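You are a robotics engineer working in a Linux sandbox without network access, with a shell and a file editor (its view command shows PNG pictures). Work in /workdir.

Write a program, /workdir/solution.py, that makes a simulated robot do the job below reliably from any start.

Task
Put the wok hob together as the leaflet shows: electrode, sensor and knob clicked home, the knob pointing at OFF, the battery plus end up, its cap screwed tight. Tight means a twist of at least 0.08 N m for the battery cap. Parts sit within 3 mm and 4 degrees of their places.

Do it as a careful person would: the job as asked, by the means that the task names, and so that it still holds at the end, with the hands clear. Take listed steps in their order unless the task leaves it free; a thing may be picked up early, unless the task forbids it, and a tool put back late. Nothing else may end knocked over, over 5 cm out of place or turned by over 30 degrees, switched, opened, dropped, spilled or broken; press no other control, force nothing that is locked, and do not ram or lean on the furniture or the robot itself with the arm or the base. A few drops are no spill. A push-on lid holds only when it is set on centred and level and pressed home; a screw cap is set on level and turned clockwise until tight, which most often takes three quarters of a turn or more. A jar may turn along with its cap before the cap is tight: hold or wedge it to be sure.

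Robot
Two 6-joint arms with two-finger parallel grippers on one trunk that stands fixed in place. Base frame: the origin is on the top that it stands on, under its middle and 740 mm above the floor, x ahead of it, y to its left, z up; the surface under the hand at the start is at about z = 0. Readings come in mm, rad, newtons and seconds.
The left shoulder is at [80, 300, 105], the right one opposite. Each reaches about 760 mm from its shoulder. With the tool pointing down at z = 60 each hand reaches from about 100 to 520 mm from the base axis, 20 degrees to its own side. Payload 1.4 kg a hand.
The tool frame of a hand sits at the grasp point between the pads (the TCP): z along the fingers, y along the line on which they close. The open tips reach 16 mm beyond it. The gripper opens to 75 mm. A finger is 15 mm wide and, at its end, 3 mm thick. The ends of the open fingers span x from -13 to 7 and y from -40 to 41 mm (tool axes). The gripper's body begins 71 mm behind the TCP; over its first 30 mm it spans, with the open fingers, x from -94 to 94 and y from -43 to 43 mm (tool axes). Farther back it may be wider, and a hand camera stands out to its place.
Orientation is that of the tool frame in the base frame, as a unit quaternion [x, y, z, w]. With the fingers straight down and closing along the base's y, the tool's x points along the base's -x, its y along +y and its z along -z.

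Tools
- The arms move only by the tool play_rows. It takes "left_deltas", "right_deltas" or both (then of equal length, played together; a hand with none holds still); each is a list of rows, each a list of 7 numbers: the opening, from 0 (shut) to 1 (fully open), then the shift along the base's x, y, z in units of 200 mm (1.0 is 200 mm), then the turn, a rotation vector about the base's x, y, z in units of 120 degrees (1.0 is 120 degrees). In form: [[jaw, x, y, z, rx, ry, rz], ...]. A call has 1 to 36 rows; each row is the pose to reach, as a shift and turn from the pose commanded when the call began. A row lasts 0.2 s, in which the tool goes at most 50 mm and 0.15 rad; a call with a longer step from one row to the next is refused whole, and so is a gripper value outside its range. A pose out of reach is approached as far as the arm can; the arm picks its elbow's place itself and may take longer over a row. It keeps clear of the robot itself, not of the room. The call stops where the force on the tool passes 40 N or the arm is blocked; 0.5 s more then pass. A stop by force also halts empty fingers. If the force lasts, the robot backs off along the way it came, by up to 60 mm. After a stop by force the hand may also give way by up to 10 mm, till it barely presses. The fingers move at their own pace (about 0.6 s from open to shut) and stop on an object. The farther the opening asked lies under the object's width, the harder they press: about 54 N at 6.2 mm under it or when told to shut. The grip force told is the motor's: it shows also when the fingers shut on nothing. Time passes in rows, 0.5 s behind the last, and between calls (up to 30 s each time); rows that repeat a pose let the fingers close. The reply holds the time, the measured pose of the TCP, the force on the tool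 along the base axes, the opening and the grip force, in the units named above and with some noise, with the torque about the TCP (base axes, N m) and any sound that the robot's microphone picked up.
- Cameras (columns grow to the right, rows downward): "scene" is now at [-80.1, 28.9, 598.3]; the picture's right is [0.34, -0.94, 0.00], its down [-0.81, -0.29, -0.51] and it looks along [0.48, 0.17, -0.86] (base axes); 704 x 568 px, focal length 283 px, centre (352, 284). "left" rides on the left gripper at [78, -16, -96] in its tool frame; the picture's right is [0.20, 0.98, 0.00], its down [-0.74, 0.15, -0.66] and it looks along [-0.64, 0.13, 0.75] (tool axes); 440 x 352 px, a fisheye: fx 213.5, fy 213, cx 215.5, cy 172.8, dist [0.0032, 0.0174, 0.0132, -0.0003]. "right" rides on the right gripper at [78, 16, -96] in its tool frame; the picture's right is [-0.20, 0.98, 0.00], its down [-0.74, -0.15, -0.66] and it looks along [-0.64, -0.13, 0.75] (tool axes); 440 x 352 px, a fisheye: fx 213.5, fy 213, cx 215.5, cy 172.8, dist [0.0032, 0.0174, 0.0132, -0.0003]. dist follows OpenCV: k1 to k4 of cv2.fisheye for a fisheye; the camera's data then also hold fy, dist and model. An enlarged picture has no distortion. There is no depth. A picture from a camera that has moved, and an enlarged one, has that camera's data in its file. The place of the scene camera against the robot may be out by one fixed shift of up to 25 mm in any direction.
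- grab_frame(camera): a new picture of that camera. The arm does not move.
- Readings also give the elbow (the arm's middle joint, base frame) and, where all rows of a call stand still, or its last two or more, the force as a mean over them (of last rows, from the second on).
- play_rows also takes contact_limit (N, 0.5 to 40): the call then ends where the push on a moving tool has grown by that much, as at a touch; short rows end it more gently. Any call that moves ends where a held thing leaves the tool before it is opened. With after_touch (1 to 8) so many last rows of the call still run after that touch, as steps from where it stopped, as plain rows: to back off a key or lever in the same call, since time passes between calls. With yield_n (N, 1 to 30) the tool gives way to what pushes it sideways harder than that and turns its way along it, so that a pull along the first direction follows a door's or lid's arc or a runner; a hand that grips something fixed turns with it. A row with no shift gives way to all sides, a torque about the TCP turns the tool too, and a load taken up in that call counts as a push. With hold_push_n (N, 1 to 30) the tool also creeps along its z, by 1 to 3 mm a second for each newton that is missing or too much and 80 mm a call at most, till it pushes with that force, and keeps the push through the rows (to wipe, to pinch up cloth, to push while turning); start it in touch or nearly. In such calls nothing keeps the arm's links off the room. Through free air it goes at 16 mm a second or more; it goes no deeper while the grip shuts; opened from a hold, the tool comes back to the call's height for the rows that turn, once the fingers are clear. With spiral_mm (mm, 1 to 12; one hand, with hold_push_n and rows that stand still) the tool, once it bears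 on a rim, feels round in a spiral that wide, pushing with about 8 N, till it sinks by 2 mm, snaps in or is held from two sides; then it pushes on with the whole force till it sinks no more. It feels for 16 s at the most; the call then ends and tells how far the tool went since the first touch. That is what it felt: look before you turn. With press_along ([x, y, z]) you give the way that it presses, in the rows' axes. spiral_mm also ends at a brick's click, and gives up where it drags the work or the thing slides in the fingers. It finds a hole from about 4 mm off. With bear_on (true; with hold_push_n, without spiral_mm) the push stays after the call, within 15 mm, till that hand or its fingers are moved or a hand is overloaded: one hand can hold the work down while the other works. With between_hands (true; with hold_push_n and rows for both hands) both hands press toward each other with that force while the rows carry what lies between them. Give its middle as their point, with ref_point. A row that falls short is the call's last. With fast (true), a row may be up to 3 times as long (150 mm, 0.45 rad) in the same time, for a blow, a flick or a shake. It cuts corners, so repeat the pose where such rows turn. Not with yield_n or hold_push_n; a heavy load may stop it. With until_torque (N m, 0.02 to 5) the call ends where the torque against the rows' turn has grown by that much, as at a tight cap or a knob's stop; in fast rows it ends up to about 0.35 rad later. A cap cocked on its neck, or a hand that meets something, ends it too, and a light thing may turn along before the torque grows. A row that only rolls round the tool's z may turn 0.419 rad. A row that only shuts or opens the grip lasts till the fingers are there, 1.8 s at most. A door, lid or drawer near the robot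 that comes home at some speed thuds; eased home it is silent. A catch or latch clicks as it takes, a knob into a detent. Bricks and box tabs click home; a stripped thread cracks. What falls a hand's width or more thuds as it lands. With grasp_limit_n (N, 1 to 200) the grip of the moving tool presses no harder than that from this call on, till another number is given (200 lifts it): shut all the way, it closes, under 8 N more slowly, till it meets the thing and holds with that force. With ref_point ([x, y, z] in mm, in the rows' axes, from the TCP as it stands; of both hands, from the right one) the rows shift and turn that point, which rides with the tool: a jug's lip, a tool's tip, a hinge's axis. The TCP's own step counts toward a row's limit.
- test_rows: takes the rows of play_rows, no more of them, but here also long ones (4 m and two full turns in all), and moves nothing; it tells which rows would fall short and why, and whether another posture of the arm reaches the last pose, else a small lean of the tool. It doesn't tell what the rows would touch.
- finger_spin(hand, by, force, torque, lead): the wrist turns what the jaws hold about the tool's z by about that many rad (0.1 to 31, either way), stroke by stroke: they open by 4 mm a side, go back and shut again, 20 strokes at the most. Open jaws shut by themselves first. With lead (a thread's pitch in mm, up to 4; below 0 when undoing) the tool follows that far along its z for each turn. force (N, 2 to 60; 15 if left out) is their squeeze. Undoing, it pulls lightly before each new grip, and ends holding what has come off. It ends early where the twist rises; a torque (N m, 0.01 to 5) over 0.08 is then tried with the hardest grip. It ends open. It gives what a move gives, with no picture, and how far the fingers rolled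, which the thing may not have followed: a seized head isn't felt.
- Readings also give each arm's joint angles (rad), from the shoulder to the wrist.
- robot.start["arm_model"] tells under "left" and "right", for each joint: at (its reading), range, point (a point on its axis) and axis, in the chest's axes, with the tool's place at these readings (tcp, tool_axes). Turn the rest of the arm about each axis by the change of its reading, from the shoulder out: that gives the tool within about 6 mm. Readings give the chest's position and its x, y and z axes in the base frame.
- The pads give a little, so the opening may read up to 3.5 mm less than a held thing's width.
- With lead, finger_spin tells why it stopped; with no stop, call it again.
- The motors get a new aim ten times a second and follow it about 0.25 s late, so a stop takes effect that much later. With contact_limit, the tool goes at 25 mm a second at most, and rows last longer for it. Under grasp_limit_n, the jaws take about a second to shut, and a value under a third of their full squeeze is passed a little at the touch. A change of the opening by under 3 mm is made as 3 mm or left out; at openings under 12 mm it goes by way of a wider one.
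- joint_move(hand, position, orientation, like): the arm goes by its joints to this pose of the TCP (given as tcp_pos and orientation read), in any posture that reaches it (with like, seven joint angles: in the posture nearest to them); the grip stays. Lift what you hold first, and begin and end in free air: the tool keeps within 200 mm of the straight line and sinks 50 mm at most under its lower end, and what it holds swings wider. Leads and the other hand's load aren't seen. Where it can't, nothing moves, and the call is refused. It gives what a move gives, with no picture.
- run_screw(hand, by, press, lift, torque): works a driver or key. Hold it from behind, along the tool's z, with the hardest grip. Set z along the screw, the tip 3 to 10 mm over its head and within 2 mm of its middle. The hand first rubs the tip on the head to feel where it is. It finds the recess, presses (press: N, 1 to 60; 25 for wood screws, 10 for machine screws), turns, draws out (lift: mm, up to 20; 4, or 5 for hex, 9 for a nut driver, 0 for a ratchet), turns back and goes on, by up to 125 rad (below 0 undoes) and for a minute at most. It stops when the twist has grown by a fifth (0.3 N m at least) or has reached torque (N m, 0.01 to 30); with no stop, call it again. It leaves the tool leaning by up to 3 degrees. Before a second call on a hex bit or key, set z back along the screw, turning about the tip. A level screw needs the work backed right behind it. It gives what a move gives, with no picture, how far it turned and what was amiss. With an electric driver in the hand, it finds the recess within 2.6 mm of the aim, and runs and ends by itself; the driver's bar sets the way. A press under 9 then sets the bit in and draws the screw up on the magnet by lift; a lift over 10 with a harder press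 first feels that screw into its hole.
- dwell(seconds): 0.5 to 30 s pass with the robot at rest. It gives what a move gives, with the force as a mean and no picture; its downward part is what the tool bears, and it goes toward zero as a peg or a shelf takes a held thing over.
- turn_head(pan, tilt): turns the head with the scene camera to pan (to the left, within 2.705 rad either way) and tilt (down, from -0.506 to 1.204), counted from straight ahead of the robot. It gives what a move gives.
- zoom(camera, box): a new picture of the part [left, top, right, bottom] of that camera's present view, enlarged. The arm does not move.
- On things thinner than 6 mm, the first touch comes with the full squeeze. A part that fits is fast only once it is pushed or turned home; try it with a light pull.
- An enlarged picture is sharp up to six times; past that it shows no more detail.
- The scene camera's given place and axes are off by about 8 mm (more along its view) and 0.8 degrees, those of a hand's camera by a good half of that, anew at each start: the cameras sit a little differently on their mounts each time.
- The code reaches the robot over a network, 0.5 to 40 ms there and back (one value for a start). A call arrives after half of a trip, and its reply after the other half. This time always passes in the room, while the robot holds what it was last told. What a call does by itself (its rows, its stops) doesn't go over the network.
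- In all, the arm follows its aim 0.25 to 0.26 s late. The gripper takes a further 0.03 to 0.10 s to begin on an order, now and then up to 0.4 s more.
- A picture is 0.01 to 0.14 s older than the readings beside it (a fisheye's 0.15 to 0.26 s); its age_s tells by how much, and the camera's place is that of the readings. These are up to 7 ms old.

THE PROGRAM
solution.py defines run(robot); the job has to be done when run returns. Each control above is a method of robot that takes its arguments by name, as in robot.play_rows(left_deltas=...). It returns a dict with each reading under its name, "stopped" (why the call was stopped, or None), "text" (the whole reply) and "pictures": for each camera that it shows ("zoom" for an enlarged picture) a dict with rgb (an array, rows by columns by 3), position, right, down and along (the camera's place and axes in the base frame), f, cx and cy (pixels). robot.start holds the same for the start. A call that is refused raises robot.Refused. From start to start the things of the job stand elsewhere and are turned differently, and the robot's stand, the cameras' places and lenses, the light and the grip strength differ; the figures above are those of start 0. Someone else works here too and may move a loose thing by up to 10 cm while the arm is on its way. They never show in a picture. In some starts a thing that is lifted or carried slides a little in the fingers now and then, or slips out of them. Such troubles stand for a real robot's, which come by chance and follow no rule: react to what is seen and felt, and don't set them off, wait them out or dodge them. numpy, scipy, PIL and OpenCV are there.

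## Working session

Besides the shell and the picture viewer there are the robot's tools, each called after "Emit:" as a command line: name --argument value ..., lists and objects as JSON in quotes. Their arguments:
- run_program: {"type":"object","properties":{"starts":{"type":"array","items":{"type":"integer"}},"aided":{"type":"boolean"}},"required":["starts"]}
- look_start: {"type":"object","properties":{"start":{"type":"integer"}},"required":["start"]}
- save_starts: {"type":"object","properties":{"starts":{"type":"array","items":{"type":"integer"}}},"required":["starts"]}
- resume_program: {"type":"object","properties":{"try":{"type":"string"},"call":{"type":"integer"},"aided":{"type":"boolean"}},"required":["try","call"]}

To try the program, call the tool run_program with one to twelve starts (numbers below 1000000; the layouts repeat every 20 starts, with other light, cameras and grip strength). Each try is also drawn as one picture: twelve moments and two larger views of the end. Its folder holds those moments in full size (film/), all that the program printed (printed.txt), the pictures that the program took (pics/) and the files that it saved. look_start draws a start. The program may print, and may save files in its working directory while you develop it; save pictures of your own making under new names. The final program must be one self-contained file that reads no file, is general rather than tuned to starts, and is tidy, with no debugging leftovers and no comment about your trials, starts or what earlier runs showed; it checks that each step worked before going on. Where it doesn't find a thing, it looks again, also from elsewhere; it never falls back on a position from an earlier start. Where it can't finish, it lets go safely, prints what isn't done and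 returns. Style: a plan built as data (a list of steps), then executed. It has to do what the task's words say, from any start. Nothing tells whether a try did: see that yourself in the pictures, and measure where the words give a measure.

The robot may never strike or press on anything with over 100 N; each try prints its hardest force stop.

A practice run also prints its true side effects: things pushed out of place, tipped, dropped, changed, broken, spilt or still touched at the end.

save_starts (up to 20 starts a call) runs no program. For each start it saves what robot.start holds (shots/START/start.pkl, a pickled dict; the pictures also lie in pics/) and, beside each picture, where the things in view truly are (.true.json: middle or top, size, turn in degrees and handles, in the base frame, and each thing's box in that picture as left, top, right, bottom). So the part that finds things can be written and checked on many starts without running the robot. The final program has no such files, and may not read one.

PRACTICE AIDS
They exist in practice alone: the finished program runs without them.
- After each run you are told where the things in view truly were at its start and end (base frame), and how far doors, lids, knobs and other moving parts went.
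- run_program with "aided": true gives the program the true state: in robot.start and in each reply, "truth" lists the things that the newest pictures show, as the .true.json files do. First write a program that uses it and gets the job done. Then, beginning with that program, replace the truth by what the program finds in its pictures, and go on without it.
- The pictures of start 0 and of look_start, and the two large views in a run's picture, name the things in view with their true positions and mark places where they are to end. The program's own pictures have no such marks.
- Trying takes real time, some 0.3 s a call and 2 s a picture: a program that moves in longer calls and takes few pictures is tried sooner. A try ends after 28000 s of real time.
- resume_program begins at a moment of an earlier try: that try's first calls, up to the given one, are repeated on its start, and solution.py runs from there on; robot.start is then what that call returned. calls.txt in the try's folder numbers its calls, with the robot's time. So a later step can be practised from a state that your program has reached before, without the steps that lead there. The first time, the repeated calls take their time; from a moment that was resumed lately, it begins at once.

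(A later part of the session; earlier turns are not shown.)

Emit:
run_program --starts '[36,37,38,39,22,24,26,27,32,33]'

```text
start 36: the program ran to its end; ended at 855 s after 921 calls; force stops 0; side effects: none; picture: runs/022_start36/film.png
truly, at the start (base frame, mm): burner head middle [464.0, -75.0, 32.0], turned -90.0 degrees; flame ring middle [464.0, -208.0, 19.0], turned -90.0 degrees; ring cover middle [336.0, -208.0, 19.0], turned -90.0 degrees; inner flame crown middle [384.0, -70.0, 23.0], turned -179.0 degrees; inner flame cover middle [149.0, -67.0, 8.0], turned 77.0 degrees; wok stand middle [420.0, 456.0, 49.0], turned -90.0 degrees; knob collar middle [262.0, 390.0, 17.0], turned -90.0 degrees; hob battery middle [150.0, -255.0, 25.0], turned 104.0 degrees; spark electrode middle [203.0, -71.0, 6.0], turned -173.0 degrees; flame sensor middle [205.0, -205.0, 6.0], turned -159.0 degrees; hob knob middle [219.0, 318.0, 25.0], turned -155.0 degrees; orange t-shirt middle [368.0, -378.0, 36.0], its own corners (two of the hem, then the upper outer ends) [[372.0, -457.0, 5.0], [364.0, -385.0, 5.0], [466.0, -329.0, 5.0], [291.0, -433.0, 5.0]], the middle of its top edge [391.0, -294.0, 9.0], 21% lying open; washing basket middle [377.0, -381.0, 40.0], turned 0.0 degrees; wok hob case middle [372.0, 130.0, 53.0], turned -90.0 degrees; wok hob work board middle [372.0, 130.0, 13.0], turned -90.0 degrees; gas rail leaflet middle [641.0, 365.0, 133.0], turned -90.0 degrees
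truly, at the end (base frame, mm): burner head middle [407.0, 130.0, 100.0], turned -74.0 degrees; flame ring middle [406.0, 130.0, 105.0], turned -9.0 degrees; ring cover middle [406.0, 129.0, 113.0], turned -68.0 degrees; inner flame crown middle [407.0, 130.0, 121.0], turned -154.0 degrees; inner flame cover middle [407.0, 130.0, 133.0], turned 122.0 degrees; wok stand middle [408.0, 129.0, 109.0], turned 180.0 degrees; knob collar middle [272.0, 55.0, 77.0], turned -140.0 degrees; spark electrode middle [361.0, 174.0, 97.0], turned 81.0 degrees; flame sensor middle [361.0, 86.0, 98.0], turned -15.0 degrees; hob knob middle [272.0, 55.0, 95.0], turned -90.0 degrees; battery cap middle [272.0, 205.0, 85.0], turned -86.0 degrees; orange t-shirt middle [368.0, -378.0, 36.0], its own corners (two of the hem, then the upper outer ends) [[372.0, -457.0, 5.0], [364.0, -385.0, 5.0], [466.0, -329.0, 5.0], [291.0, -433.0, 5.0]], the middle of its top edge [391.0, -294.0, 9.0], 21% lying open; washing basket middle [377.0, -381.0, 40.0], turned 0.0 degrees; gas rail leaflet middle [641.0, 365.0, 133.0], turned -90.0 degrees; wok hob case middle [372.0, 130.0, 53.0], turned -90.0 degrees; light switch rocker middle [735.0, -400.0, 583.0], turned to 7.0 degrees (shut -7.0, open 7.0)
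truly, parts that move: light switch rocker turns from -7 (shut) to 7 (open) degrees: 7 at the start, 7 to 7 on the way, 7 at the end
The hob is assembled.

start 37: the program ran to its end; ended at 1932 s after 1809 calls; force stops 0; side effects: none; picture: runs/022_start37/film.png
truly, at the start (base frame, mm): burner head middle [464.0, -175.0, 32.0], turned -90.0 degrees; flame ring middle [464.0, -308.0, 19.0], turned -90.0 degrees; ring cover middle [336.0, -308.0, 19.0], turned -90.0 degrees; inner flame crown middle [368.0, -164.0, 23.0], turned -161.0 degrees; inner flame cover middle [234.0, -137.0, 20.0], turned -8.0 degrees; wok stand middle [420.0, 285.0, 49.0], turned -90.0 degrees; knob collar middle [276.0, 302.0, 17.0], turned -81.0 degrees; hob battery middle [195.0, -375.0, 25.0], turned 68.0 degrees; spark electrode middle [173.0, -235.0, 6.0], turned -167.0 degrees; flame sensor middle [159.0, -286.0, 7.0], turned -40.0 degrees; hob knob middle [157.0, 156.0, 13.0], turned 66.0 degrees; battery cap middle [188.0, 399.0, 13.0], turned 1.0 degrees; orange t-shirt middle [368.0, -478.0, 36.0], its own corners (two of the hem, then the upper outer ends) [[372.0, -557.0, 5.0], [364.0, -485.0, 5.0], [466.0, -429.0, 5.0], [291.0, -533.0, 5.0]], the middle of its top edge [391.0, -394.0, 9.0], 21% lying open; washing basket middle [377.0, -481.0, 40.0], turned 0.0 degrees; gas rail leaflet middle [641.0, 265.0, 133.0], turned -90.0 degrees; wok hob leaflet middle [651.0, -191.0, 133.0], turned -91.0 degrees
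truly, at the end (base frame, mm): burner head middle [407.0, 30.0, 100.0], turned -66.0 degrees; flame ring middle [407.0, 29.0, 105.0], turned -40.0 degrees; ring cover middle [407.0, 29.0, 113.0], turned -20.0 degrees; inner flame crown middle [406.0, 29.0, 121.0], turned -136.0 degrees; inner flame cover middle [408.0, 30.0, 140.0], turned -130.0 degrees; wok stand middle [408.0, 31.0, 109.0], turned -90.0 degrees; knob collar middle [272.0, -45.0, 77.0], turned -156.0 degrees; hob battery middle [273.0, 104.0, 67.0], turned 12.0 degrees; spark electrode middle [361.0, 74.0, 97.0], turned 65.0 degrees; flame sensor middle [361.0, -14.0, 98.0], turned 166.0 degrees; hob knob middle [272.0, -45.0, 95.0], turned -90.0 degrees; battery cap middle [272.0, 105.0, 85.0], turned -146.0 degrees; orange t-shirt middle [368.0, -478.0, 36.0], its own corners (two of the hem, then the upper outer ends) [[372.0, -557.0, 5.0], [364.0, -485.0, 5.0], [466.0, -429.0, 5.0], [291.0, -533.0, 5.0]], the middle of its top edge [391.0, -394.0, 9.0], 21% lying open; washing basket middle [377.0, -481.0, 40.0], turned 0.0 degrees; checked tea towel middle [405.0, 570.0, 21.0], its own corners [[261.0, 570.0, 1.0], [417.0, 506.0, 1.0], [503.0, 634.0, 1.0], [368.0, 613.0, 4.0]], 22% lying open; gas rail leaflet middle [641.0, 265.0, 133.0], turned -90.0 degrees
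sensor: the sensor is not seen in the hand
crown cover: the right arm was halted: stopped in row 5 (right hand): the held thing left the tool; the commanded pose is now the measured one
crown cover: the fingers do not get down around the crown cover
battery: the right arm has no clear way
battery: the right arm has no clear way
battery: the right arm has no clear way
battery: the right arm has no clear way
battery: the right arm has no clear way
battery: the battery does not go into its seat
battery: the battery is not between the pads
The hob is assembled.

start 38: the program ran to its end; ended at 1015 s after 1092 calls; force stops 0; side effects: none; picture: runs/022_start38/film.png
truly, at the start (base frame, mm): burner head middle [464.0, -75.0, 32.0], turned -90.0 degrees; flame ring middle [464.0, -208.0, 19.0], turned -90.0 degrees; ring cover middle [336.0, -208.0, 19.0], turned -90.0 degrees; inner flame crown middle [305.0, -114.0, 23.0], turned 149.0 degrees; inner flame cover middle [154.0, -257.0, 8.0], turned 27.0 degrees; wok stand middle [420.0, 385.0, 49.0], turned -90.0 degrees; knob collar middle [262.0, 390.0, 17.0], turned -90.0 degrees; hob battery middle [209.0, -236.0, 25.0], turned -65.0 degrees; spark electrode middle [205.0, -99.0, 6.0], turned -19.0 degrees; flame sensor middle [153.0, -157.0, 7.0], turned -68.0 degrees; hob knob middle [158.0, 235.0, 13.0], turned 45.0 degrees; battery cap middle [196.0, 473.0, 13.0], turned 45.0 degrees; orange t-shirt middle [368.0, -378.0, 36.0], its own corners (two of the hem, then the upper outer ends) [[372.0, -457.0, 5.0], [364.0, -385.0, 5.0], [466.0, -329.0, 5.0], [291.0, -433.0, 5.0]], the middle of its top edge [391.0, -294.0, 9.0], 21% lying open; washing basket middle [377.0,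 -381.0, 40.0], turned 0.0 degrees; wok hob case middle [372.0, 130.0, 53.0], turned -90.0 degrees; wok hob work board middle [372.0, 130.0, 13.0], turned -90.0 degrees
truly, at the end (base frame, mm): burner head middle [407.0, 130.0, 100.0], turned -75.0 degrees; flame ring middle [408.0, 130.0, 105.0], turned -22.0 degrees; ring cover middle [408.0, 130.0, 113.0], turned -30.0 degrees; inner flame crown middle [408.0, 131.0, 121.0], turned -177.0 degrees; inner flame cover middle [408.0, 131.0, 133.0], turned -60.0 degrees; wok stand middle [407.0, 131.0, 109.0], turned -180.0 degrees; knob collar middle [272.0, 55.0, 77.0], turned -153.0 degrees; spark electrode middle [361.0, 174.0, 97.0], turned 41.0 degrees; flame sensor middle [361.0, 86.0, 98.0], turned -75.0 degrees; hob knob middle [272.0, 55.0, 95.0], turned -91.0 degrees; battery cap middle [272.0, 205.0, 85.0], turned -13.0 degrees; orange t-shirt middle [368.0, -378.0, 36.0], its own corners (two of the hem, then the upper outer ends) [[372.0, -457.0, 5.0], [364.0, -385.0, 5.0], [466.0, -329.0, 5.0], [291.0, -433.0, 5.0]], the middle of its top edge [391.0, -294.0, 9.0], 21% lying open; washing basket middle [377.0, -381.0, 40.0], turned 0.0 degrees; gas rail leaflet middle [641.0, 365.0, 133.0], turned -90.0 degrees; wok hob case middle [372.0, 130.0, 53.0], turned -90.0 degrees; light switch rocker middle [735.0, -400.0, 583.0], turned to 7.0 degrees (shut -7.0, open 7.0)
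truly, parts that move: light switch rocker turns from -7 (shut) to 7 (open) degrees: 7 at the start, 7 to 7 on the way, 7 at the end
The hob is assembled.

start 39: the program ran to its end; ended at 634 s after 741 calls; force stops 0; side effects: none; picture: runs/022_start39/film.png
truly, at the start (base frame, mm): burner head middle [451.0, -170.0, 32.0], turned -180.0 degrees; flame ring middle [464.0, -308.0, 19.0], turned -90.0 degrees; ring cover middle [336.0, -308.0, 19.0], turned -90.0 degrees; inner flame crown middle [352.0, -170.0, 23.0], turned -90.0 degrees; inner flame cover middle [184.0, -305.0, 8.0], turned -9.0 degrees; wok stand middle [420.0, 285.0, 49.0], turned -90.0 degrees; knob collar middle [262.0, 290.0, 17.0], turned -90.0 degrees; spark electrode middle [231.0, -194.0, 18.0], turned 97.0 degrees; flame sensor middle [160.0, -222.0, 7.0], turned 161.0 degrees; hob knob middle [262.0, 210.0, 25.0], turned -65.0 degrees; battery cap middle [182.0, 336.0, 13.0], turned 168.0 degrees; orange t-shirt middle [368.0, -478.0, 36.0], its own corners (two of the hem, then the upper outer ends) [[372.0, -557.0, 5.0], [364.0, -485.0, 5.0], [466.0, -429.0, 5.0], [291.0, -533.0, 5.0]], the middle of its top edge [391.0, -394.0, 9.0], 21% lying open; washing basket middle [377.0, -481.0, 40.0], turned 0.0 degrees; gas rail leaflet middle [641.0, 265.0, 133.0], turned -90.0 degrees; wok hob leaflet middle [649.0, -237.0, 133.0], turned -91.0 degrees; wok hob case middle [372.0, 30.0, 53.0], turned -90.0 degrees
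truly, at the end (base frame, mm): burner head middle [407.0, 30.0, 100.0], turned -158.0 degrees; flame ring middle [407.0, 31.0, 105.0], turned -36.0 degrees; ring cover middle [407.0, 30.0, 113.0], turned -12.0 degrees; inner flame crown middle [408.0, 30.0, 121.0], turned -70.0 degrees; inner flame cover middle [407.0, 30.0, 133.0], turned 65.0 degrees; wok stand middle [420.0, 285.0, 49.0], turned -90.0 degrees; knob collar middle [272.0, -45.0, 77.0], turned -167.0 degrees; hob battery middle [165.0, -373.0, 25.0], turned 124.0 degrees; spark electrode middle [361.0, 74.0, 97.0], turned -158.0 degrees; flame sensor middle [361.0, -14.0, 98.0], turned -106.0 degrees; hob knob middle [262.0, 210.0, 25.0], turned -65.0 degrees; battery cap middle [182.0, 336.0, 13.0], turned 168.0 degrees; orange t-shirt middle [368.0, -478.0, 36.0], its own corners (two of the hem, then the upper outer ends) [[372.0, -557.0, 5.0], [364.0, -485.0, 5.0], [466.0, -429.0, 5.0], [291.0, -533.0, 5.0]], the middle of its top edge [391.0, -394.0, 9.0], 21% lying open; washing basket middle [377.0, -481.0, 40.0], turned 0.0 degrees; checked tea towel middle [405.0, 570.0, 21.0], its own corners [[261.0, 570.0, 1.0], [417.0, 506.0, 1.0], [503.0, 634.0, 1.0], [368.0, 613.0, 4.0]], 22% lying open; gas rail leaflet middle [641.0, 265.0, 133.0], turned -90.0 degrees
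battery: the right arm has no clear way
battery: the right arm has no clear way
battery: the right arm has no clear way
battery: the right arm has no clear way
battery: the right arm is at the end of its reach
battery: the right arm is at the end of its reach
battery: the right arm is at the end of its reach
battery: the right arm is at the end of its reach
battery: the right arm is at the end of its reach
battery: the right arm is at the end of its reach
battery: the right arm is at the end of its reach
battery: the right arm is at the end of its reach
Not done: battery, knob, battery cap, wok stand

start 22: the program ran to its end; ended at 1168 s after 1159 calls; force stops 0; side effects: none; picture: runs/022_start22/film.png
truly, at the start (base frame, mm): burner head middle [464.0, -125.0, 32.0], turned -90.0 degrees; flame ring middle [464.0, -258.0, 19.0], turned -90.0 degrees; ring cover middle [336.0, -258.0, 19.0], turned -90.0 degrees; inner flame crown middle [363.0, -160.0, 23.0], turned 21.0 degrees; inner flame cover middle [151.0, -257.0, 8.0], turned 7.0 degrees; wok stand middle [418.0, 444.0, 49.0], turned -180.0 degrees; knob collar middle [262.0, 340.0, 17.0], turned -90.0 degrees; hob battery middle [247.0, -285.0, 37.0], turned -90.0 degrees; spark electrode middle [279.0, -178.0, 18.0], turned -180.0 degrees; flame sensor middle [220.0, -196.0, 18.0], turned -175.0 degrees; hob knob middle [220.0, 270.0, 25.0], turned 2.0 degrees; battery cap middle [199.0, 384.0, 13.0], turned 165.0 degrees; orange t-shirt middle [368.0, -428.0, 36.0], its own corners (two of the hem, then the upper outer ends) [[372.0, -507.0, 5.0], [364.0, -435.0, 5.0], [466.0, -379.0, 5.0], [291.0, -483.0, 5.0]], the middle of its top edge [391.0, -344.0, 9.0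], 21% lying open; washing basket middle [377.0, -431.0, 40.0], turned 0.0 degrees; wok hob case middle [372.0, 80.0, 53.0], turned -90.0 degrees; gas rail leaflet middle [641.0, 315.0, 133.0], turned -90.0 degrees
truly, at the end (base frame, mm): burner head middle [407.0, 80.0, 100.0], turned -63.0 degrees; flame ring middle [407.0, 81.0, 105.0], turned -11.0 degrees; ring cover middle [408.0, 82.0, 113.0], turned -9.0 degrees; inner flame crown middle [407.0, 81.0, 121.0], turned 48.0 degrees; inner flame cover middle [407.0, 81.0, 133.0], turned 135.0 degrees; wok stand middle [408.0, 79.0, 109.0], turned 90.0 degrees; knob collar middle [271.0, 5.0, 77.0], turned -180.0 degrees; hob battery middle [272.0, 154.0, 67.0], turned 1.0 degrees; spark electrode middle [361.0, 124.0, 97.0], turned 45.0 degrees; flame sensor middle [361.0, 36.0, 98.0], turned -173.0 degrees; hob knob middle [272.0, 5.0, 95.0], turned -90.0 degrees; battery cap middle [272.0, 155.0, 85.0], turned 151.0 degrees; orange t-shirt middle [368.0, -428.0, 36.0], its own corners (two of the hem, then the upper outer ends) [[372.0, -507.0, 5.0], [364.0, -435.0, 5.0], [466.0, -379.0, 5.0], [291.0, -483.0, 5.0]], the middle of its top edge [391.0, -344.0, 9.0], 21% lying open; washing basket middle [377.0, -431.0, 40.0], turned 0.0 degrees; gas rail leaflet middle [641.0, 315.0, 133.0], turned -90.0 degrees; wok hob leaflet middle [645.0, -196.0, 133.0], turned -90.0 degrees
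electrode: the electrode is not where it was
electrode: the left arm has no clear way
electrode: the electrode is not between the pads
electrode: the electrode is not seen in the hand
The hob is assembled.

start 24: the program ran to its end; ended at 1078 s after 1134 calls; force stops 0; side effects: none; picture: runs/022_start24/film.png
truly, at the start (base frame, mm): burner head middle [464.0, -75.0, 32.0], turned -90.0 degrees; flame ring middle [464.0, -208.0, 19.0], turned -90.0 degrees; ring cover middle [336.0, -208.0, 19.0], turned -90.0 degrees; inner flame crown middle [361.0, -67.0, 23.0], turned -78.0 degrees; inner flame cover middle [277.0, -86.0, 20.0], turned -111.0 degrees; wok stand middle [420.0, 385.0, 49.0], turned -90.0 degrees; knob collar middle [342.0, 539.0, 13.0], turned -131.0 degrees; hob battery middle [176.0, -262.0, 25.0], turned 139.0 degrees; spark electrode middle [184.0, -114.0, 6.0], turned -117.0 degrees; flame sensor middle [222.0, -150.0, 18.0], turned 5.0 degrees; hob knob middle [162.0, 293.0, 13.0], turned 20.0 degrees; battery cap middle [177.0, 433.0, 13.0], turned -96.0 degrees; orange t-shirt middle [368.0, -378.0, 36.0], its own corners (two of the hem, then the upper outer ends) [[372.0, -457.0, 5.0], [364.0, -385.0, 5.0], [466.0, -329.0, 5.0], [291.0, -433.0, 5.0]], the middle of its top edge [391.0, -294.0, 9.0], 21% lying open; washing basket middle [377.0, -381.0, 40.0], turned 0.0 degrees; wok hob case middle [372.0, 130.0, 53.0], turned -90.0 degrees; wok hob work board middle [372.0, 130.0, 13.0], turned -90.0 degrees
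truly, at the end (base frame, mm): burner head middle [406.0, 130.0, 100.0], turned -90.0 degrees; flame ring middle [406.0, 129.0, 105.0], turned -14.0 degrees; ring cover middle [408.0, 128.0, 113.0], turned -60.0 degrees; inner flame crown middle [406.0, 129.0, 121.0], turned -93.0 degrees; inner flame cover middle [406.0, 129.0, 133.0], turned -60.0 degrees; wok stand middle [408.0, 130.0, 109.0], turned -180.0 degrees; knob collar middle [272.0, 54.0, 77.0], turned 97.0 degrees; spark electrode middle [361.0, 174.0, 97.0], turned 125.0 degrees; flame sensor middle [361.0, 86.0, 98.0], turned -96.0 degrees; hob knob middle [272.0, 55.0, 95.0], turned -90.0 degrees; battery cap middle [272.0, 205.0, 85.0], turned 164.0 degrees; orange t-shirt middle [368.0, -378.0, 36.0], its own corners (two of the hem, then the upper outer ends) [[372.0, -457.0, 5.0], [364.0, -385.0, 5.0], [466.0, -329.0, 5.0], [291.0, -433.0, 5.0]], the middle of its top edge [391.0, -294.0, 9.0], 21% lying open; washing basket middle [377.0, -381.0, 40.0], turned 0.0 degrees; gas rail leaflet middle [641.0, 365.0, 133.0], turned -90.0 degrees; wok hob case middle [372.0, 130.0, 53.0], turned -90.0 degrees; light switch rocker middle [735.0, -400.0, 583.0], turned to 7.0 degrees (shut -7.0, open 7.0)
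truly, parts that move: light switch rocker turns from -7 (shut) to 7 (open) degrees: 7 at the start, 7 to 7 on the way, 7 at the end
burner head: the left arm was halted: stopped in row 7 (left hand): the held thing left the tool; the commanded pose is now the measured one
The hob is assembled.

start 26: the program ran to its end; ended at 906 s after 961 calls; force stops 0; side effects: none; picture: runs/022_start26/film.png
truly, at the start (base frame, mm): burner head middle [464.0, -75.0, 32.0], turned -90.0 degrees; flame ring middle [464.0, -208.0, 19.0], turned -90.0 degrees; ring cover middle [336.0, -208.0, 19.0], turned -90.0 degrees; inner flame crown middle [337.0, -72.0, 23.0], turned 93.0 degrees; inner flame cover middle [166.0, -89.0, 8.0], turned 84.0 degrees; wok stand middle [420.0, 385.0, 49.0], turned -90.0 degrees; knob collar middle [262.0, 390.0, 17.0], turned -90.0 degrees; hob battery middle [165.0, -269.0, 25.0], turned -116.0 degrees; spark electrode middle [233.0, -84.0, 18.0], turned -126.0 degrees; flame sensor middle [185.0, -220.0, 7.0], turned -156.0 degrees; hob knob middle [181.0, 286.0, 13.0], turned -39.0 degrees; battery cap middle [254.0, 560.0, 15.0], turned 173.0 degrees; orange t-shirt middle [368.0, -378.0, 36.0], its own corners (two of the hem, then the upper outer ends) [[372.0, -457.0, 5.0], [364.0, -385.0, 5.0], [466.0, -329.0, 5.0], [291.0, -433.0, 5.0]], the middle of its top edge [391.0, -294.0, 9.0], 21% lying open; washing basket middle [377.0, -381.0, 40.0], turned 0.0 degrees; wok hob case middle [372.0, 130.0, 53.0], turned -90.0 degrees; wok hob work board middle [372.0, 130.0, 13.0], turned -90.0 degrees
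truly, at the end (base frame, mm): burner head middle [407.0, 130.0, 100.0], turned -81.0 degrees; flame ring middle [406.0, 131.0, 105.0], turned -19.0 degrees; ring cover middle [407.0, 133.0, 113.0], turned -34.0 degrees; inner flame crown middle [407.0, 131.0, 121.0], turned 49.0 degrees; inner flame cover middle [407.0, 131.0, 133.0], turned 135.0 degrees; wok stand middle [407.0, 130.0, 109.0], turned -180.0 degrees; knob collar middle [271.0, 55.0, 77.0], turned -153.0 degrees; spark electrode middle [361.0, 174.0, 97.0], turned 64.0 degrees; flame sensor middle [361.0, 86.0, 98.0], turned 63.0 degrees; hob knob middle [272.0, 55.0, 95.0], turned -90.0 degrees; battery cap middle [272.0, 205.0, 85.0], turned -163.0 degrees; orange t-shirt middle [368.0, -378.0, 36.0], its own corners (two of the hem, then the upper outer ends) [[372.0, -457.0, 5.0], [364.0, -385.0, 5.0], [466.0, -329.0, 5.0], [291.0, -433.0, 5.0]], the middle of its top edge [391.0, -294.0, 9.0], 21% lying open; washing basket middle [377.0, -381.0, 40.0], turned 0.0 degrees; wok hob case middle [372.0, 130.0, 53.0], turned -90.0 degrees; gas rail leaflet middle [641.0, 365.0, 133.0], turned -90.0 degrees; light switch rocker middle [735.0, -400.0, 583.0], turned to 7.0 degrees (shut -7.0, open 7.0)
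truly, parts that move: light switch rocker turns from -7 (shut) to 7 (open) degrees: 7 at the start, 7 to 7 on the way, 7 at the end
sensor: the sensor is not where it was
The hob is assembled.

start 27: the program ran to its end; ended at 843 s after 961 calls; force stops 0; side effects: none; picture: runs/022_start27/film.png
truly, at the start (base frame, mm): burner head middle [464.0, -175.0, 32.0], turned -90.0 degrees; flame ring middle [464.0, -308.0, 19.0], turned -90.0 degrees; ring cover middle [336.0, -308.0, 19.0], turned -90.0 degrees; inner flame crown middle [374.0, -181.0, 23.0], turned -157.0 degrees; inner flame cover middle [184.0, -324.0, 8.0], turned -162.0 degrees; wok stand middle [420.0, 285.0, 49.0], turned -90.0 degrees; knob collar middle [275.0, 296.0, 17.0], turned 156.0 degrees; hob battery middle [247.0, -335.0, 37.0], turned -90.0 degrees; spark electrode middle [192.0, -204.0, 6.0], turned -171.0 degrees; flame sensor middle [247.0, -280.0, 36.0], turned -90.0 degrees; hob knob middle [156.0, 208.0, 13.0], turned -19.0 degrees; battery cap middle [232.0, 372.0, 25.0], turned -169.0 degrees; orange t-shirt middle [368.0, -478.0, 36.0], its own corners (two of the hem, then the upper outer ends) [[372.0, -557.0, 5.0], [364.0, -485.0, 5.0], [466.0, -429.0, 5.0], [291.0, -533.0, 5.0]], the middle of its top edge [391.0, -394.0, 9.0], 21% lying open; washing basket middle [377.0, -481.0, 40.0], turned 0.0 degrees; gas rail leaflet middle [641.0, 265.0, 133.0], turned -90.0 degrees; wok hob leaflet middle [646.0, -214.0, 133.0], turned -89.0 degrees
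truly, at the end (base frame, mm): burner head middle [407.0, 30.0, 100.0], turned -63.0 degrees; flame ring middle [406.0, 29.0, 105.0], turned -48.0 degrees; ring cover middle [405.0, 28.0, 113.0], turned -22.0 degrees; inner flame crown middle [407.0, 30.0, 121.0], turned -153.0 degrees; inner flame cover middle [407.0, 30.0, 133.0], turned 110.0 degrees; wok stand middle [407.0, 31.0, 109.0], turned -90.0 degrees; knob collar middle [271.0, -45.0, 77.0], turned 119.0 degrees; hob battery middle [272.0, 105.0, 67.0], turned 2.0 degrees; spark electrode middle [361.0, 74.0, 97.0], turned 65.0 degrees; flame sensor middle [361.0, -14.0, 98.0], turned -20.0 degrees; hob knob middle [272.0, -45.0, 95.0], turned -90.0 degrees; battery cap middle [272.0, 105.0, 85.0], turned 95.0 degrees; orange t-shirt middle [368.0, -478.0, 36.0], its own corners (two of the hem, then the upper outer ends) [[372.0, -557.0, 5.0], [364.0, -485.0, 5.0], [466.0, -429.0, 5.0], [291.0, -533.0, 5.0]], the middle of its top edge [391.0, -394.0, 9.0], 21% lying open; washing basket middle [377.0, -481.0, 40.0], turned 0.0 degrees; checked tea towel middle [405.0, 570.0, 21.0], its own corners [[261.0, 570.0, 1.0], [417.0, 506.0, 1.0], [503.0, 634.0, 1.0], [368.0, 613.0, 4.0]], 22% lying open; gas rail leaflet middle [641.0, 265.0, 133.0], turned -90.0 degrees
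flame ring: the flame ring is not where it was
The hob is assembled.

start 32: the program ran to its end; ended at 836 s after 935 calls; force stops 0; side effects: none; picture: runs/022_start32/film.png
truly, at the start (base frame, mm): burner head middle [464.0, 25.0, 32.0], turned -90.0 degrees; flame ring middle [464.0, -108.0, 19.0], turned -90.0 degrees; ring cover middle [336.0, -108.0, 19.0], turned -90.0 degrees; inner flame crown middle [348.0, 1.0, 23.0], turned -94.0 degrees; inner flame cover middle [227.0, 58.0, 20.0], turned 147.0 degrees; wok stand middle [420.0, 485.0, 49.0], turned -90.0 degrees; knob collar middle [382.0, 622.0, 17.0], turned -16.0 degrees; hob battery middle [176.0, -138.0, 25.0], turned -159.0 degrees; spark electrode middle [155.0, -41.0, 6.0], turned -159.0 degrees; flame sensor middle [158.0, -87.0, 7.0], turned 58.0 degrees; hob knob middle [206.0, 446.0, 21.0], turned -94.0 degrees; battery cap middle [172.0, 597.0, 13.0], turned -35.0 degrees; orange t-shirt middle [368.0, -278.0, 36.0], its own corners (two of the hem, then the upper outer ends) [[372.0, -357.0, 5.0], [364.0, -285.0, 5.0], [466.0, -229.0, 5.0], [291.0, -333.0, 5.0]], the middle of its top edge [391.0, -194.0, 9.0], 21% lying open; wok hob case middle [372.0, 230.0, 53.0], turned -90.0 degrees; washing basket middle [377.0, -281.0, 40.0], turned 0.0 degrees; wok hob work board middle [372.0, 230.0, 13.0], turned -90.0 degrees
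truly, at the end (base frame, mm): burner head middle [407.0, 230.0, 100.0], turned -74.0 degrees; flame ring middle [407.0, 230.0, 105.0], turned -42.0 degrees; ring cover middle [406.0, 229.0, 113.0], turned -40.0 degrees; inner flame crown middle [407.0, 230.0, 121.0], turned -33.0 degrees; inner flame cover middle [407.0, 230.0, 133.0], turned -150.0 degrees; wok stand middle [407.0, 231.0, 109.0], turned 180.0 degrees; knob collar middle [272.0, 155.0, 77.0], turned -88.0 degrees; hob battery middle [272.0, 305.0, 67.0], turned -84.0 degrees; spark electrode middle [361.0, 274.0, 97.0], turned -129.0 degrees; flame sensor middle [361.0, 186.0, 98.0], turned -156.0 degrees; hob knob middle [272.0, 155.0, 95.0], turned -89.0 degrees; battery cap middle [272.0, 305.0, 85.0], turned -101.0 degrees; orange t-shirt middle [368.0, -278.0, 36.0], its own corners (two of the hem, then the upper outer ends) [[372.0, -357.0, 5.0], [364.0, -285.0, 5.0], [466.0, -229.0, 5.0], [291.0, -333.0, 5.0]], the middle of its top edge [391.0, -194.0, 9.0], 21% lying open; washing basket middle [377.0, -281.0, 40.0], turned 0.0 degrees; wok hob case middle [372.0, 230.0, 53.0], turned -90.0 degrees; wok hob work board middle [372.0, 230.0, 13.0], turned -90.0 degrees
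The hob is assembled.

start 33: the program ran to its end; ended at 939 s after 994 calls; force stops 0; side effects: none; picture: runs/022_start33/film.png
truly, at the start (base frame, mm): burner head middle [464.0, -75.0, 32.0], turned -90.0 degrees; flame ring middle [464.0, -208.0, 19.0], turned -90.0 degrees; ring cover middle [336.0, -208.0, 19.0], turned -90.0 degrees; inner flame crown middle [369.0, -40.0, 23.0], turned 75.0 degrees; inner flame cover middle [257.0, -67.0, 20.0], turned -162.0 degrees; wok stand middle [408.0, 401.0, 49.0], turned -179.0 degrees; knob collar middle [262.0, 390.0, 17.0], turned -90.0 degrees; hob battery middle [188.0, -274.0, 25.0], turned 158.0 degrees; spark electrode middle [206.0, -130.0, 6.0], turned -24.0 degrees; flame sensor middle [182.0, -191.0, 7.0], turned -61.0 degrees; hob knob middle [186.0, 274.0, 13.0], turned 53.0 degrees; battery cap middle [197.0, 440.0, 13.0], turned -167.0 degrees; orange t-shirt middle [368.0, -378.0, 36.0], its own corners (two of the hem, then the upper outer ends) [[372.0, -457.0, 5.0], [364.0, -385.0, 5.0], [466.0, -329.0, 5.0], [291.0, -433.0, 5.0]], the middle of its top edge [391.0, -294.0, 9.0], 21% lying open; washing basket middle [377.0, -381.0, 40.0], turned 0.0 degrees; wok hob case middle [372.0, 130.0, 53.0], turned -90.0 degrees; wok hob work board middle [372.0, 130.0, 13.0], turned -90.0 degrees
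truly, at the end (base frame, mm): burner head middle [407.0, 130.0, 100.0], turned -74.0 degrees; flame ring middle [408.0, 130.0, 105.0], turned -11.0 degrees; ring cover middle [409.0, 130.0, 113.0], turned -34.0 degrees; inner flame crown middle [407.0, 130.0, 121.0], turned 107.0 degrees; inner flame cover middle [407.0, 129.0, 133.0], turned -133.0 degrees; wok stand middle [407.0, 131.0, 109.0], turned 90.0 degrees; knob collar middle [272.0, 55.0, 77.0], turned -156.0 degrees; hob battery middle [271.0, 205.0, 67.0], turned -155.0 degrees; spark electrode middle [361.0, 174.0, 97.0], turned -171.0 degrees; flame sensor middle [361.0, 86.0, 98.0], turned -64.0 degrees; hob knob middle [272.0, 55.0, 95.0], turned -90.0 degrees; battery cap middle [272.0, 205.0, 85.0], turned 163.0 degrees; orange t-shirt middle [368.0, -378.0, 36.0], its own corners (two of the hem, then the upper outer ends) [[372.0, -457.0, 5.0], [364.0, -385.0, 5.0], [466.0, -329.0, 5.0], [291.0, -433.0, 5.0]], the middle of its top edge [391.0, -294.0, 9.0], 21% lying open; washing basket middle [377.0, -381.0, 40.0], turned 0.0 degrees; gas rail leaflet middle [641.0, 365.0, 133.0], turned -90.0 degrees; wok hob case middle [372.0, 130.0, 53.0], turned -90.0 degrees
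The hob is assembled.
```

```bash
cd /workdir/dev; for s in 22 24 26 27 33 36 38 32; do grep -E "PUT (flame ring|ring cover|burner head)" ../runs/022_start$s/notes.txt | cut -c1-100 | tr '\n' ' '; echo; done; grep -nE "crown cover|TROUBLE" ../runs/022_start37/notes.txt | grep -v measure | cut -c1-200 | head -30
```

```text
[949s c472 v192] PUT burner head [ 0.54 -0.07  0.22  0.  ] None [1006s c535 v209] PUT flame ring [ 0.73 -0.19  0.12  0.  ] None [1068s c594 v226] PUT ring cover [ 1.16 -0.01  0.32  0.  ] None 
[623s c337 v133] PUT burner head False None [713s c404 v154] PUT burner head [0.41 0.26 0.18 0.  ] None [815s c482 v171] PUT flame ring [1.1  0.28 0.15 0.  ] None [883s c533 v184] PUT ring cover [2.15 0.3  0.24 0.  ] None 
[440s c259 v106] PUT burner head [0.62 0.01 0.22 0.  ] None [528s c322 v123] PUT flame ring [ 0.65 -0.06  0.08  0.  ] None [613s c371 v136] PUT ring cover [2.14 0.24 0.17 0.  ] None 
[361s c233 v94] PUT burner head [ 0.51 -0.05  0.11  0.  ] None [439s c290 v116] PUT flame ring [ 1.02 -0.12  0.09  0.  ] None [538s c357 v133] PUT ring cover [ 2.08 -0.08  0.16  0.  ] None 
[564s c321 v120] PUT burner head [0.31 0.04 0.19 0.  ] None [666s c397 v137] PUT flame ring [ 0.72 -0.05  0.16  0.  ] None [753s c458 v152] PUT ring cover [0.57 0.09 0.14 0.  ] None 
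[526s c305 v126] PUT burner head [0.5  0.01 0.26 0.  ] None [616s c377 v143] PUT flame ring [ 1.2  -0.05  0.05  0.  ] None [697s c431 v156] PUT ring cover [0.75 0.01 0.13 0.  ] None 
[497s c320 v117] PUT burner head [0.3  0.01 0.27 0.  ] None [589s c392 v134] PUT flame ring [ 0.9  -0.06  0.07  0.  ] None [677s c452 v151] PUT ring cover [0.31 0.1  0.16 0.  ] None 
[511s c303 v129] PUT burner head [ 0.12 -0.06  0.11  0.  ] None [596s c370 v146] PUT flame ring [ 0.68 -0.12  0.08  0.  ] None [666s c416 v159] PUT ring cover [ 1.48 -0.1   0.15  0.  ] None 
26:[112s c66 v46] found crown cover 0 1.10 [-138.02 -167.16   20.13] 0.24 true None
130:[341s c199 v84] TROUBLE the sensor is not seen in the hand
330:[875s c516 v183] crown cover cost 1.81 [('R', 30, 42, 1.1, '')]
343:[905s c537 v191] PUT crown cover False None
347:[911s c544 v198] found crown cover 1 1.03 [-167.19 -207.56   14.58] 26.32 true None
348:[911s c544 v198] crown cover cost 1.94 [('L', 30, 42, 1.1, '')]
357:[934s c572 v202] PUT crown cover [ 288.98 -121.08   26.45    0.  ] None
358:[934s c572 v202] TROUBLE the fingers do not get down around the crown cover
361:[937s c575 v205] crown cover cost 2.49 [('R', 23, 42, 1.2, '')]
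470:[1120s c645 v224] PUT crown cover [1.11 2.12 0.17 0.  ] None
473:[1122s c648 v227] crown cover cost 1.79 [('L', 30, 42, 1.1, '')]
566:[1269s c710 v244] PUT crown cover [1.59 2.11 0.08 0.  ] None
569:[1272s c713 v247] crown cover cost 1.79 [('R', 30, 42, 1.1, '')]
667:[1411s c764 v264] PUT crown cover [2.36 2.05 0.1  0.  ] None
670:[1415s c767 v267] crown cover cost 1.79 [('R', 30, 42, 1.1, '')]
751:[1538s c812 v281] PUT crown cover [1.9  2.11 0.15 0.  ] None
754:[1543s c815 v284] crown cover cost 1.79 [('L', 30, 42, 1.1, '')]
867:[1731s c880 v304] PUT crown cover [0.65 2.13 0.12 0.  ] None
870:[1734s c883 v307] crown cover cost 1.79 [('R', 30, 42, 1.1, '')]
951:[1857s c929 v321] PUT crown cover [1.61 1.99 1.92 0.  ] None
1017:[1964s c1030 v349] TROUBLE the right arm has no clear way
1043:[1995s c1068 v358] TROUBLE the right arm has no clear way
1070:[2031s c1109 v367] TROUBLE the right arm has no clear way
1096:[2064s c1144 v376] TROUBLE the right arm has no clear way
1123:[2098s c1180 v385] TROUBLE the right arm has no clear way
1297:[2617s c1430 v418] TROUBLE the battery does not go into its seat
1360:[2789s c1528 v449] TROUBLE the battery is not between the pads
```

View /workdir/runs/022_start37/film.png

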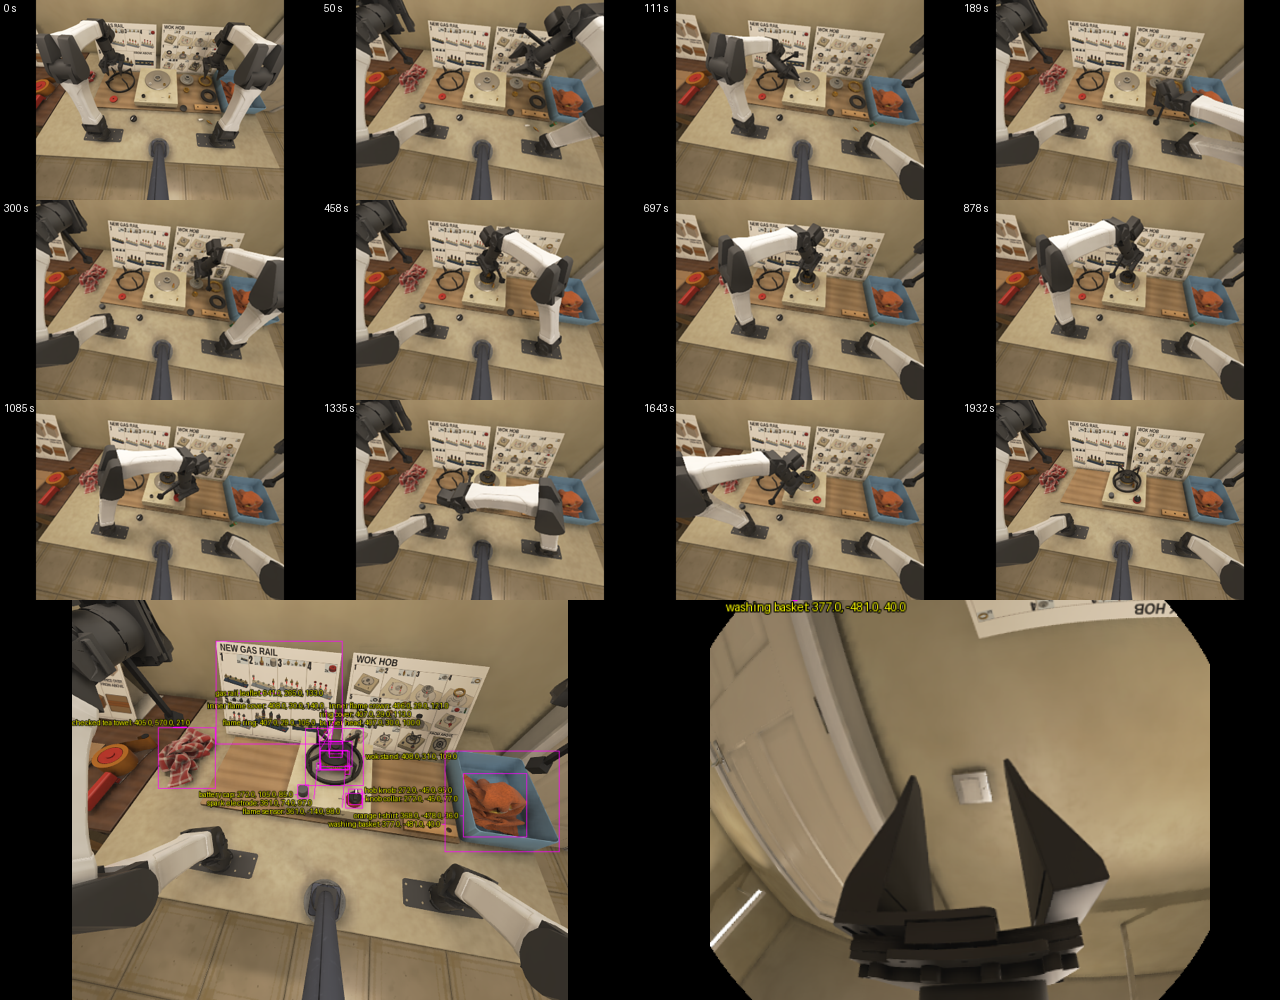

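```bash
cd /workdir/dev; cat sh2.py | head -30; sed -n 343,380p ../runs/022_start37/notes.txt | grep -v settle | cut -c1-170; sed -n 466,470p ../runs/022_start37/notes.txt | cut -c1-200; python sh2.py 330 4 022_start37 '198,199,201,205,207,208,221,222,'
```

```text
from lib import *
import sys,lib
ims=[]; lib.mont=lambda i,cols: ims.extend(i)
size,cols=map(int,sys.argv[1:3])
for run,ids in zip(sys.argv[3::2],sys.argv[4::2]): show(load(run),eval(ids),size)
mont(ims,cols=cols)
[905s c537 v191] PUT crown cover False None
[905s c537 v191] TROUBLE the right arm was halted: stopped in row 5 (right hand): the held thing left the tool; the commanded pose is now the measured one
[905s c537 v191] STATE
[906s c538 v192] HOB 0.98 [ 0.04  0.01  0.   -0.   -0.    0.  ]
[911s c544 v198] found crown cover 1 1.03 [-167.19 -207.56   14.58] 26.32 true None
[911s c544 v198] crown cover cost 1.94 [('L', 30, 42, 1.1, '')]
[919s c548 v200] measure crown cover [198, 199] 0.66 [66.  0.] [92.  0.] x [ 1.88 -1.63 -2.24] [-1.89 -0.16 -0.53] cam [ 1.2   0.69 -1.77]
[919s c548 v200] measure crown cover [198, 199] 0.66 [66.  0.] [92.  0.] x [ 0.48 -1.76 -2.18] [-1.71 -0.15 -0.48] cam [ 0.48 -0.29 -1.71]
[919s c548 v200] true None [-165.31 -209.18   12.34]
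[934s c572 v202] measure crown cover [200, 201] 0.64 [64.  0.] [92.  0.] x [ 0.34 -0.6  -0.42] [-0.04 -0.03 -0.11] cam [ 0.85 -0.66 -0.63]
[934s c572 v202] measure crown cover [200, 201] 0.63 [63.  0.] [92.  0.] x [ 0.3   0.02 -0.85] [-0.08 -0.03 -0.25] cam [ 1.33 -0.08 -0.58]
[934s c572 v202] PUT crown cover [ 288.98 -121.08   26.45    0.  ] None
[934s c572 v202] TROUBLE the fingers do not get down around the crown cover
[934s c572 v202] STATE
[935s c573 v203] HOB 0.88 [ 0.01 -0.03  0.    0.   -0.    0.02]
[937s c575 v205] crown cover cost 2.49 [('R', 23, 42, 1.2, '')]
[947s c579 v207] measure crown cover [205, 206] 0.69 [71.  0.] [95.  0.] x [-0.34  0.83 -1.18] [ 0.18 -0.08  0.05] cam [-0.56  0.46 -0.36]
[947s c579 v207] true None [-165.3  -208.95   10.74]
[957s c591 v207] grip 40.80 59.00 [-3.7, -2.3, 6.6]
[961s c594 v209] measure crown cover [207, 208] 0.65 [61.  0.] [85.8  0. ] x [ 0.04 -0.57 -1.09] [-0.56 -1.62 -0.28] cam [0.04 0.44 0.04]
[961s c594 v209] measure crown cover [207, 208] 0.50 [42.  0.] [75.4  0. ] x [ 0.3  -1.78  1.08] [-4.01 -7.27 -1.99] cam [-0.01  0.33  0.56]
[961s c594 v209] measure crown cover [207, 208] 0.65 [61.  0.] [85.8  0. ] x [-0.32 -0.45 -1.13] [3.9  6.96 2.02] cam [0.09 0.47 0.  ]
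[961s c594 v209] measure crown cover [207, 208] 0.17 [14.  0.] [72.4  0. ] x [ 0.11 -1.04  0.52] [ 0.68 -1.63 -0.23] cam [0.13 0.33 0.36]
[962s c594 v209] measure crown cover [207, 208] 0.08 [9. 0.] [110.4   0. ] x [-1.61 -3.73  1.59] [ 3.31 -1.84  3.98] cam [-0.53  0.58  0.83]
[962s c594 v209] measure crown cover [207, 208] 0.39 [34.  0.] [78.6  0. ] x [-1.13 -0.24  0.67] [ 2.59 -0.31  0.8 ] cam [0.32 0.26 0.2 ]
[962s c594 v209] measure crown cover [207, 208] 0.65 [61.  0.] [85.8  0. ] x [-2.42  0.13  0.22] [3.88 6.96 2.01] cam [0.33 0.31 0.03]
[962s c594 v209] measure crown cover [207, 208] 0.16 [19.  0.] [109.8   0. ] x [-1.18  0.22 -1.52] [0.86 1.43 0.48] cam [ 0.15  0.43 -0.2 ]
[962s c594 v209] true None [-166.56 -212.4    35.47] 28.27
[975s c600 v212] measure crown cover [209, 210, 211] 0.64 [44. 22. 25.] [68.2 28.6 36.4] x [-1.93  0.66  0.58] [ 1.65 -1.78  0.01] cam [ 1.17 -0.94 -0.36]
[976s c600 v212] measure crown cover [209, 210, 211] 0.64 [42. 23. 26.] [67.  29.2 37.4] x [-2.24  0.31  0.41] [-5.36  5.2  -0.03] cam [ 1.17 -0.95 -0.36]
[976s c600 v212] measure crown cover [209, 210, 211] 0.72 [58. 30. 31.] [83.2 32.6 42.2] x [-1.24  1.18 -0.5 ] [ 6.91 -7.    0.05] cam [ 1.17 -0.95 -0.39]
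[977s c600 v212] measure crown cover [209, 210, 211] 0.46 [27. 18. 21.] [69.8 27.8 38.4] x [-1.46  0.31  0.45] [-0.35 -2.07 -0.62] cam [ 1.18 -0.98 -0.39]
[1108s c636 v221]   F 6 [-0.54  0.42  2.06  0.1   0.12  0.3 ] [-1.1, -1.0, 4.2] [-0.01, -0.05, 0.01]
[1111s c637 v221]   F 8 [-0.68  0.6   2.14  0.3  -0.08  0.36] [0.7, 1.0, 7.5] [-0.08, 0.12, -0.01]
[1118s c642 v221] settle 0 [-0.71  0.15 -4.78] [-0.64  0.8  -0.13]
[1120s c645 v224] measure crown cover [221, 222, 223] 0.81 [67. 39. 33.] [77.2 47.  39.6] x [-0.94  0.59  2.12] [-0.17 -0.02 -0.  ] cam [ 0.36 -1.26  0.38]
[1120s c645 v224] PUT crown cover [1.11 2.12 0.17 0.  ] None
```

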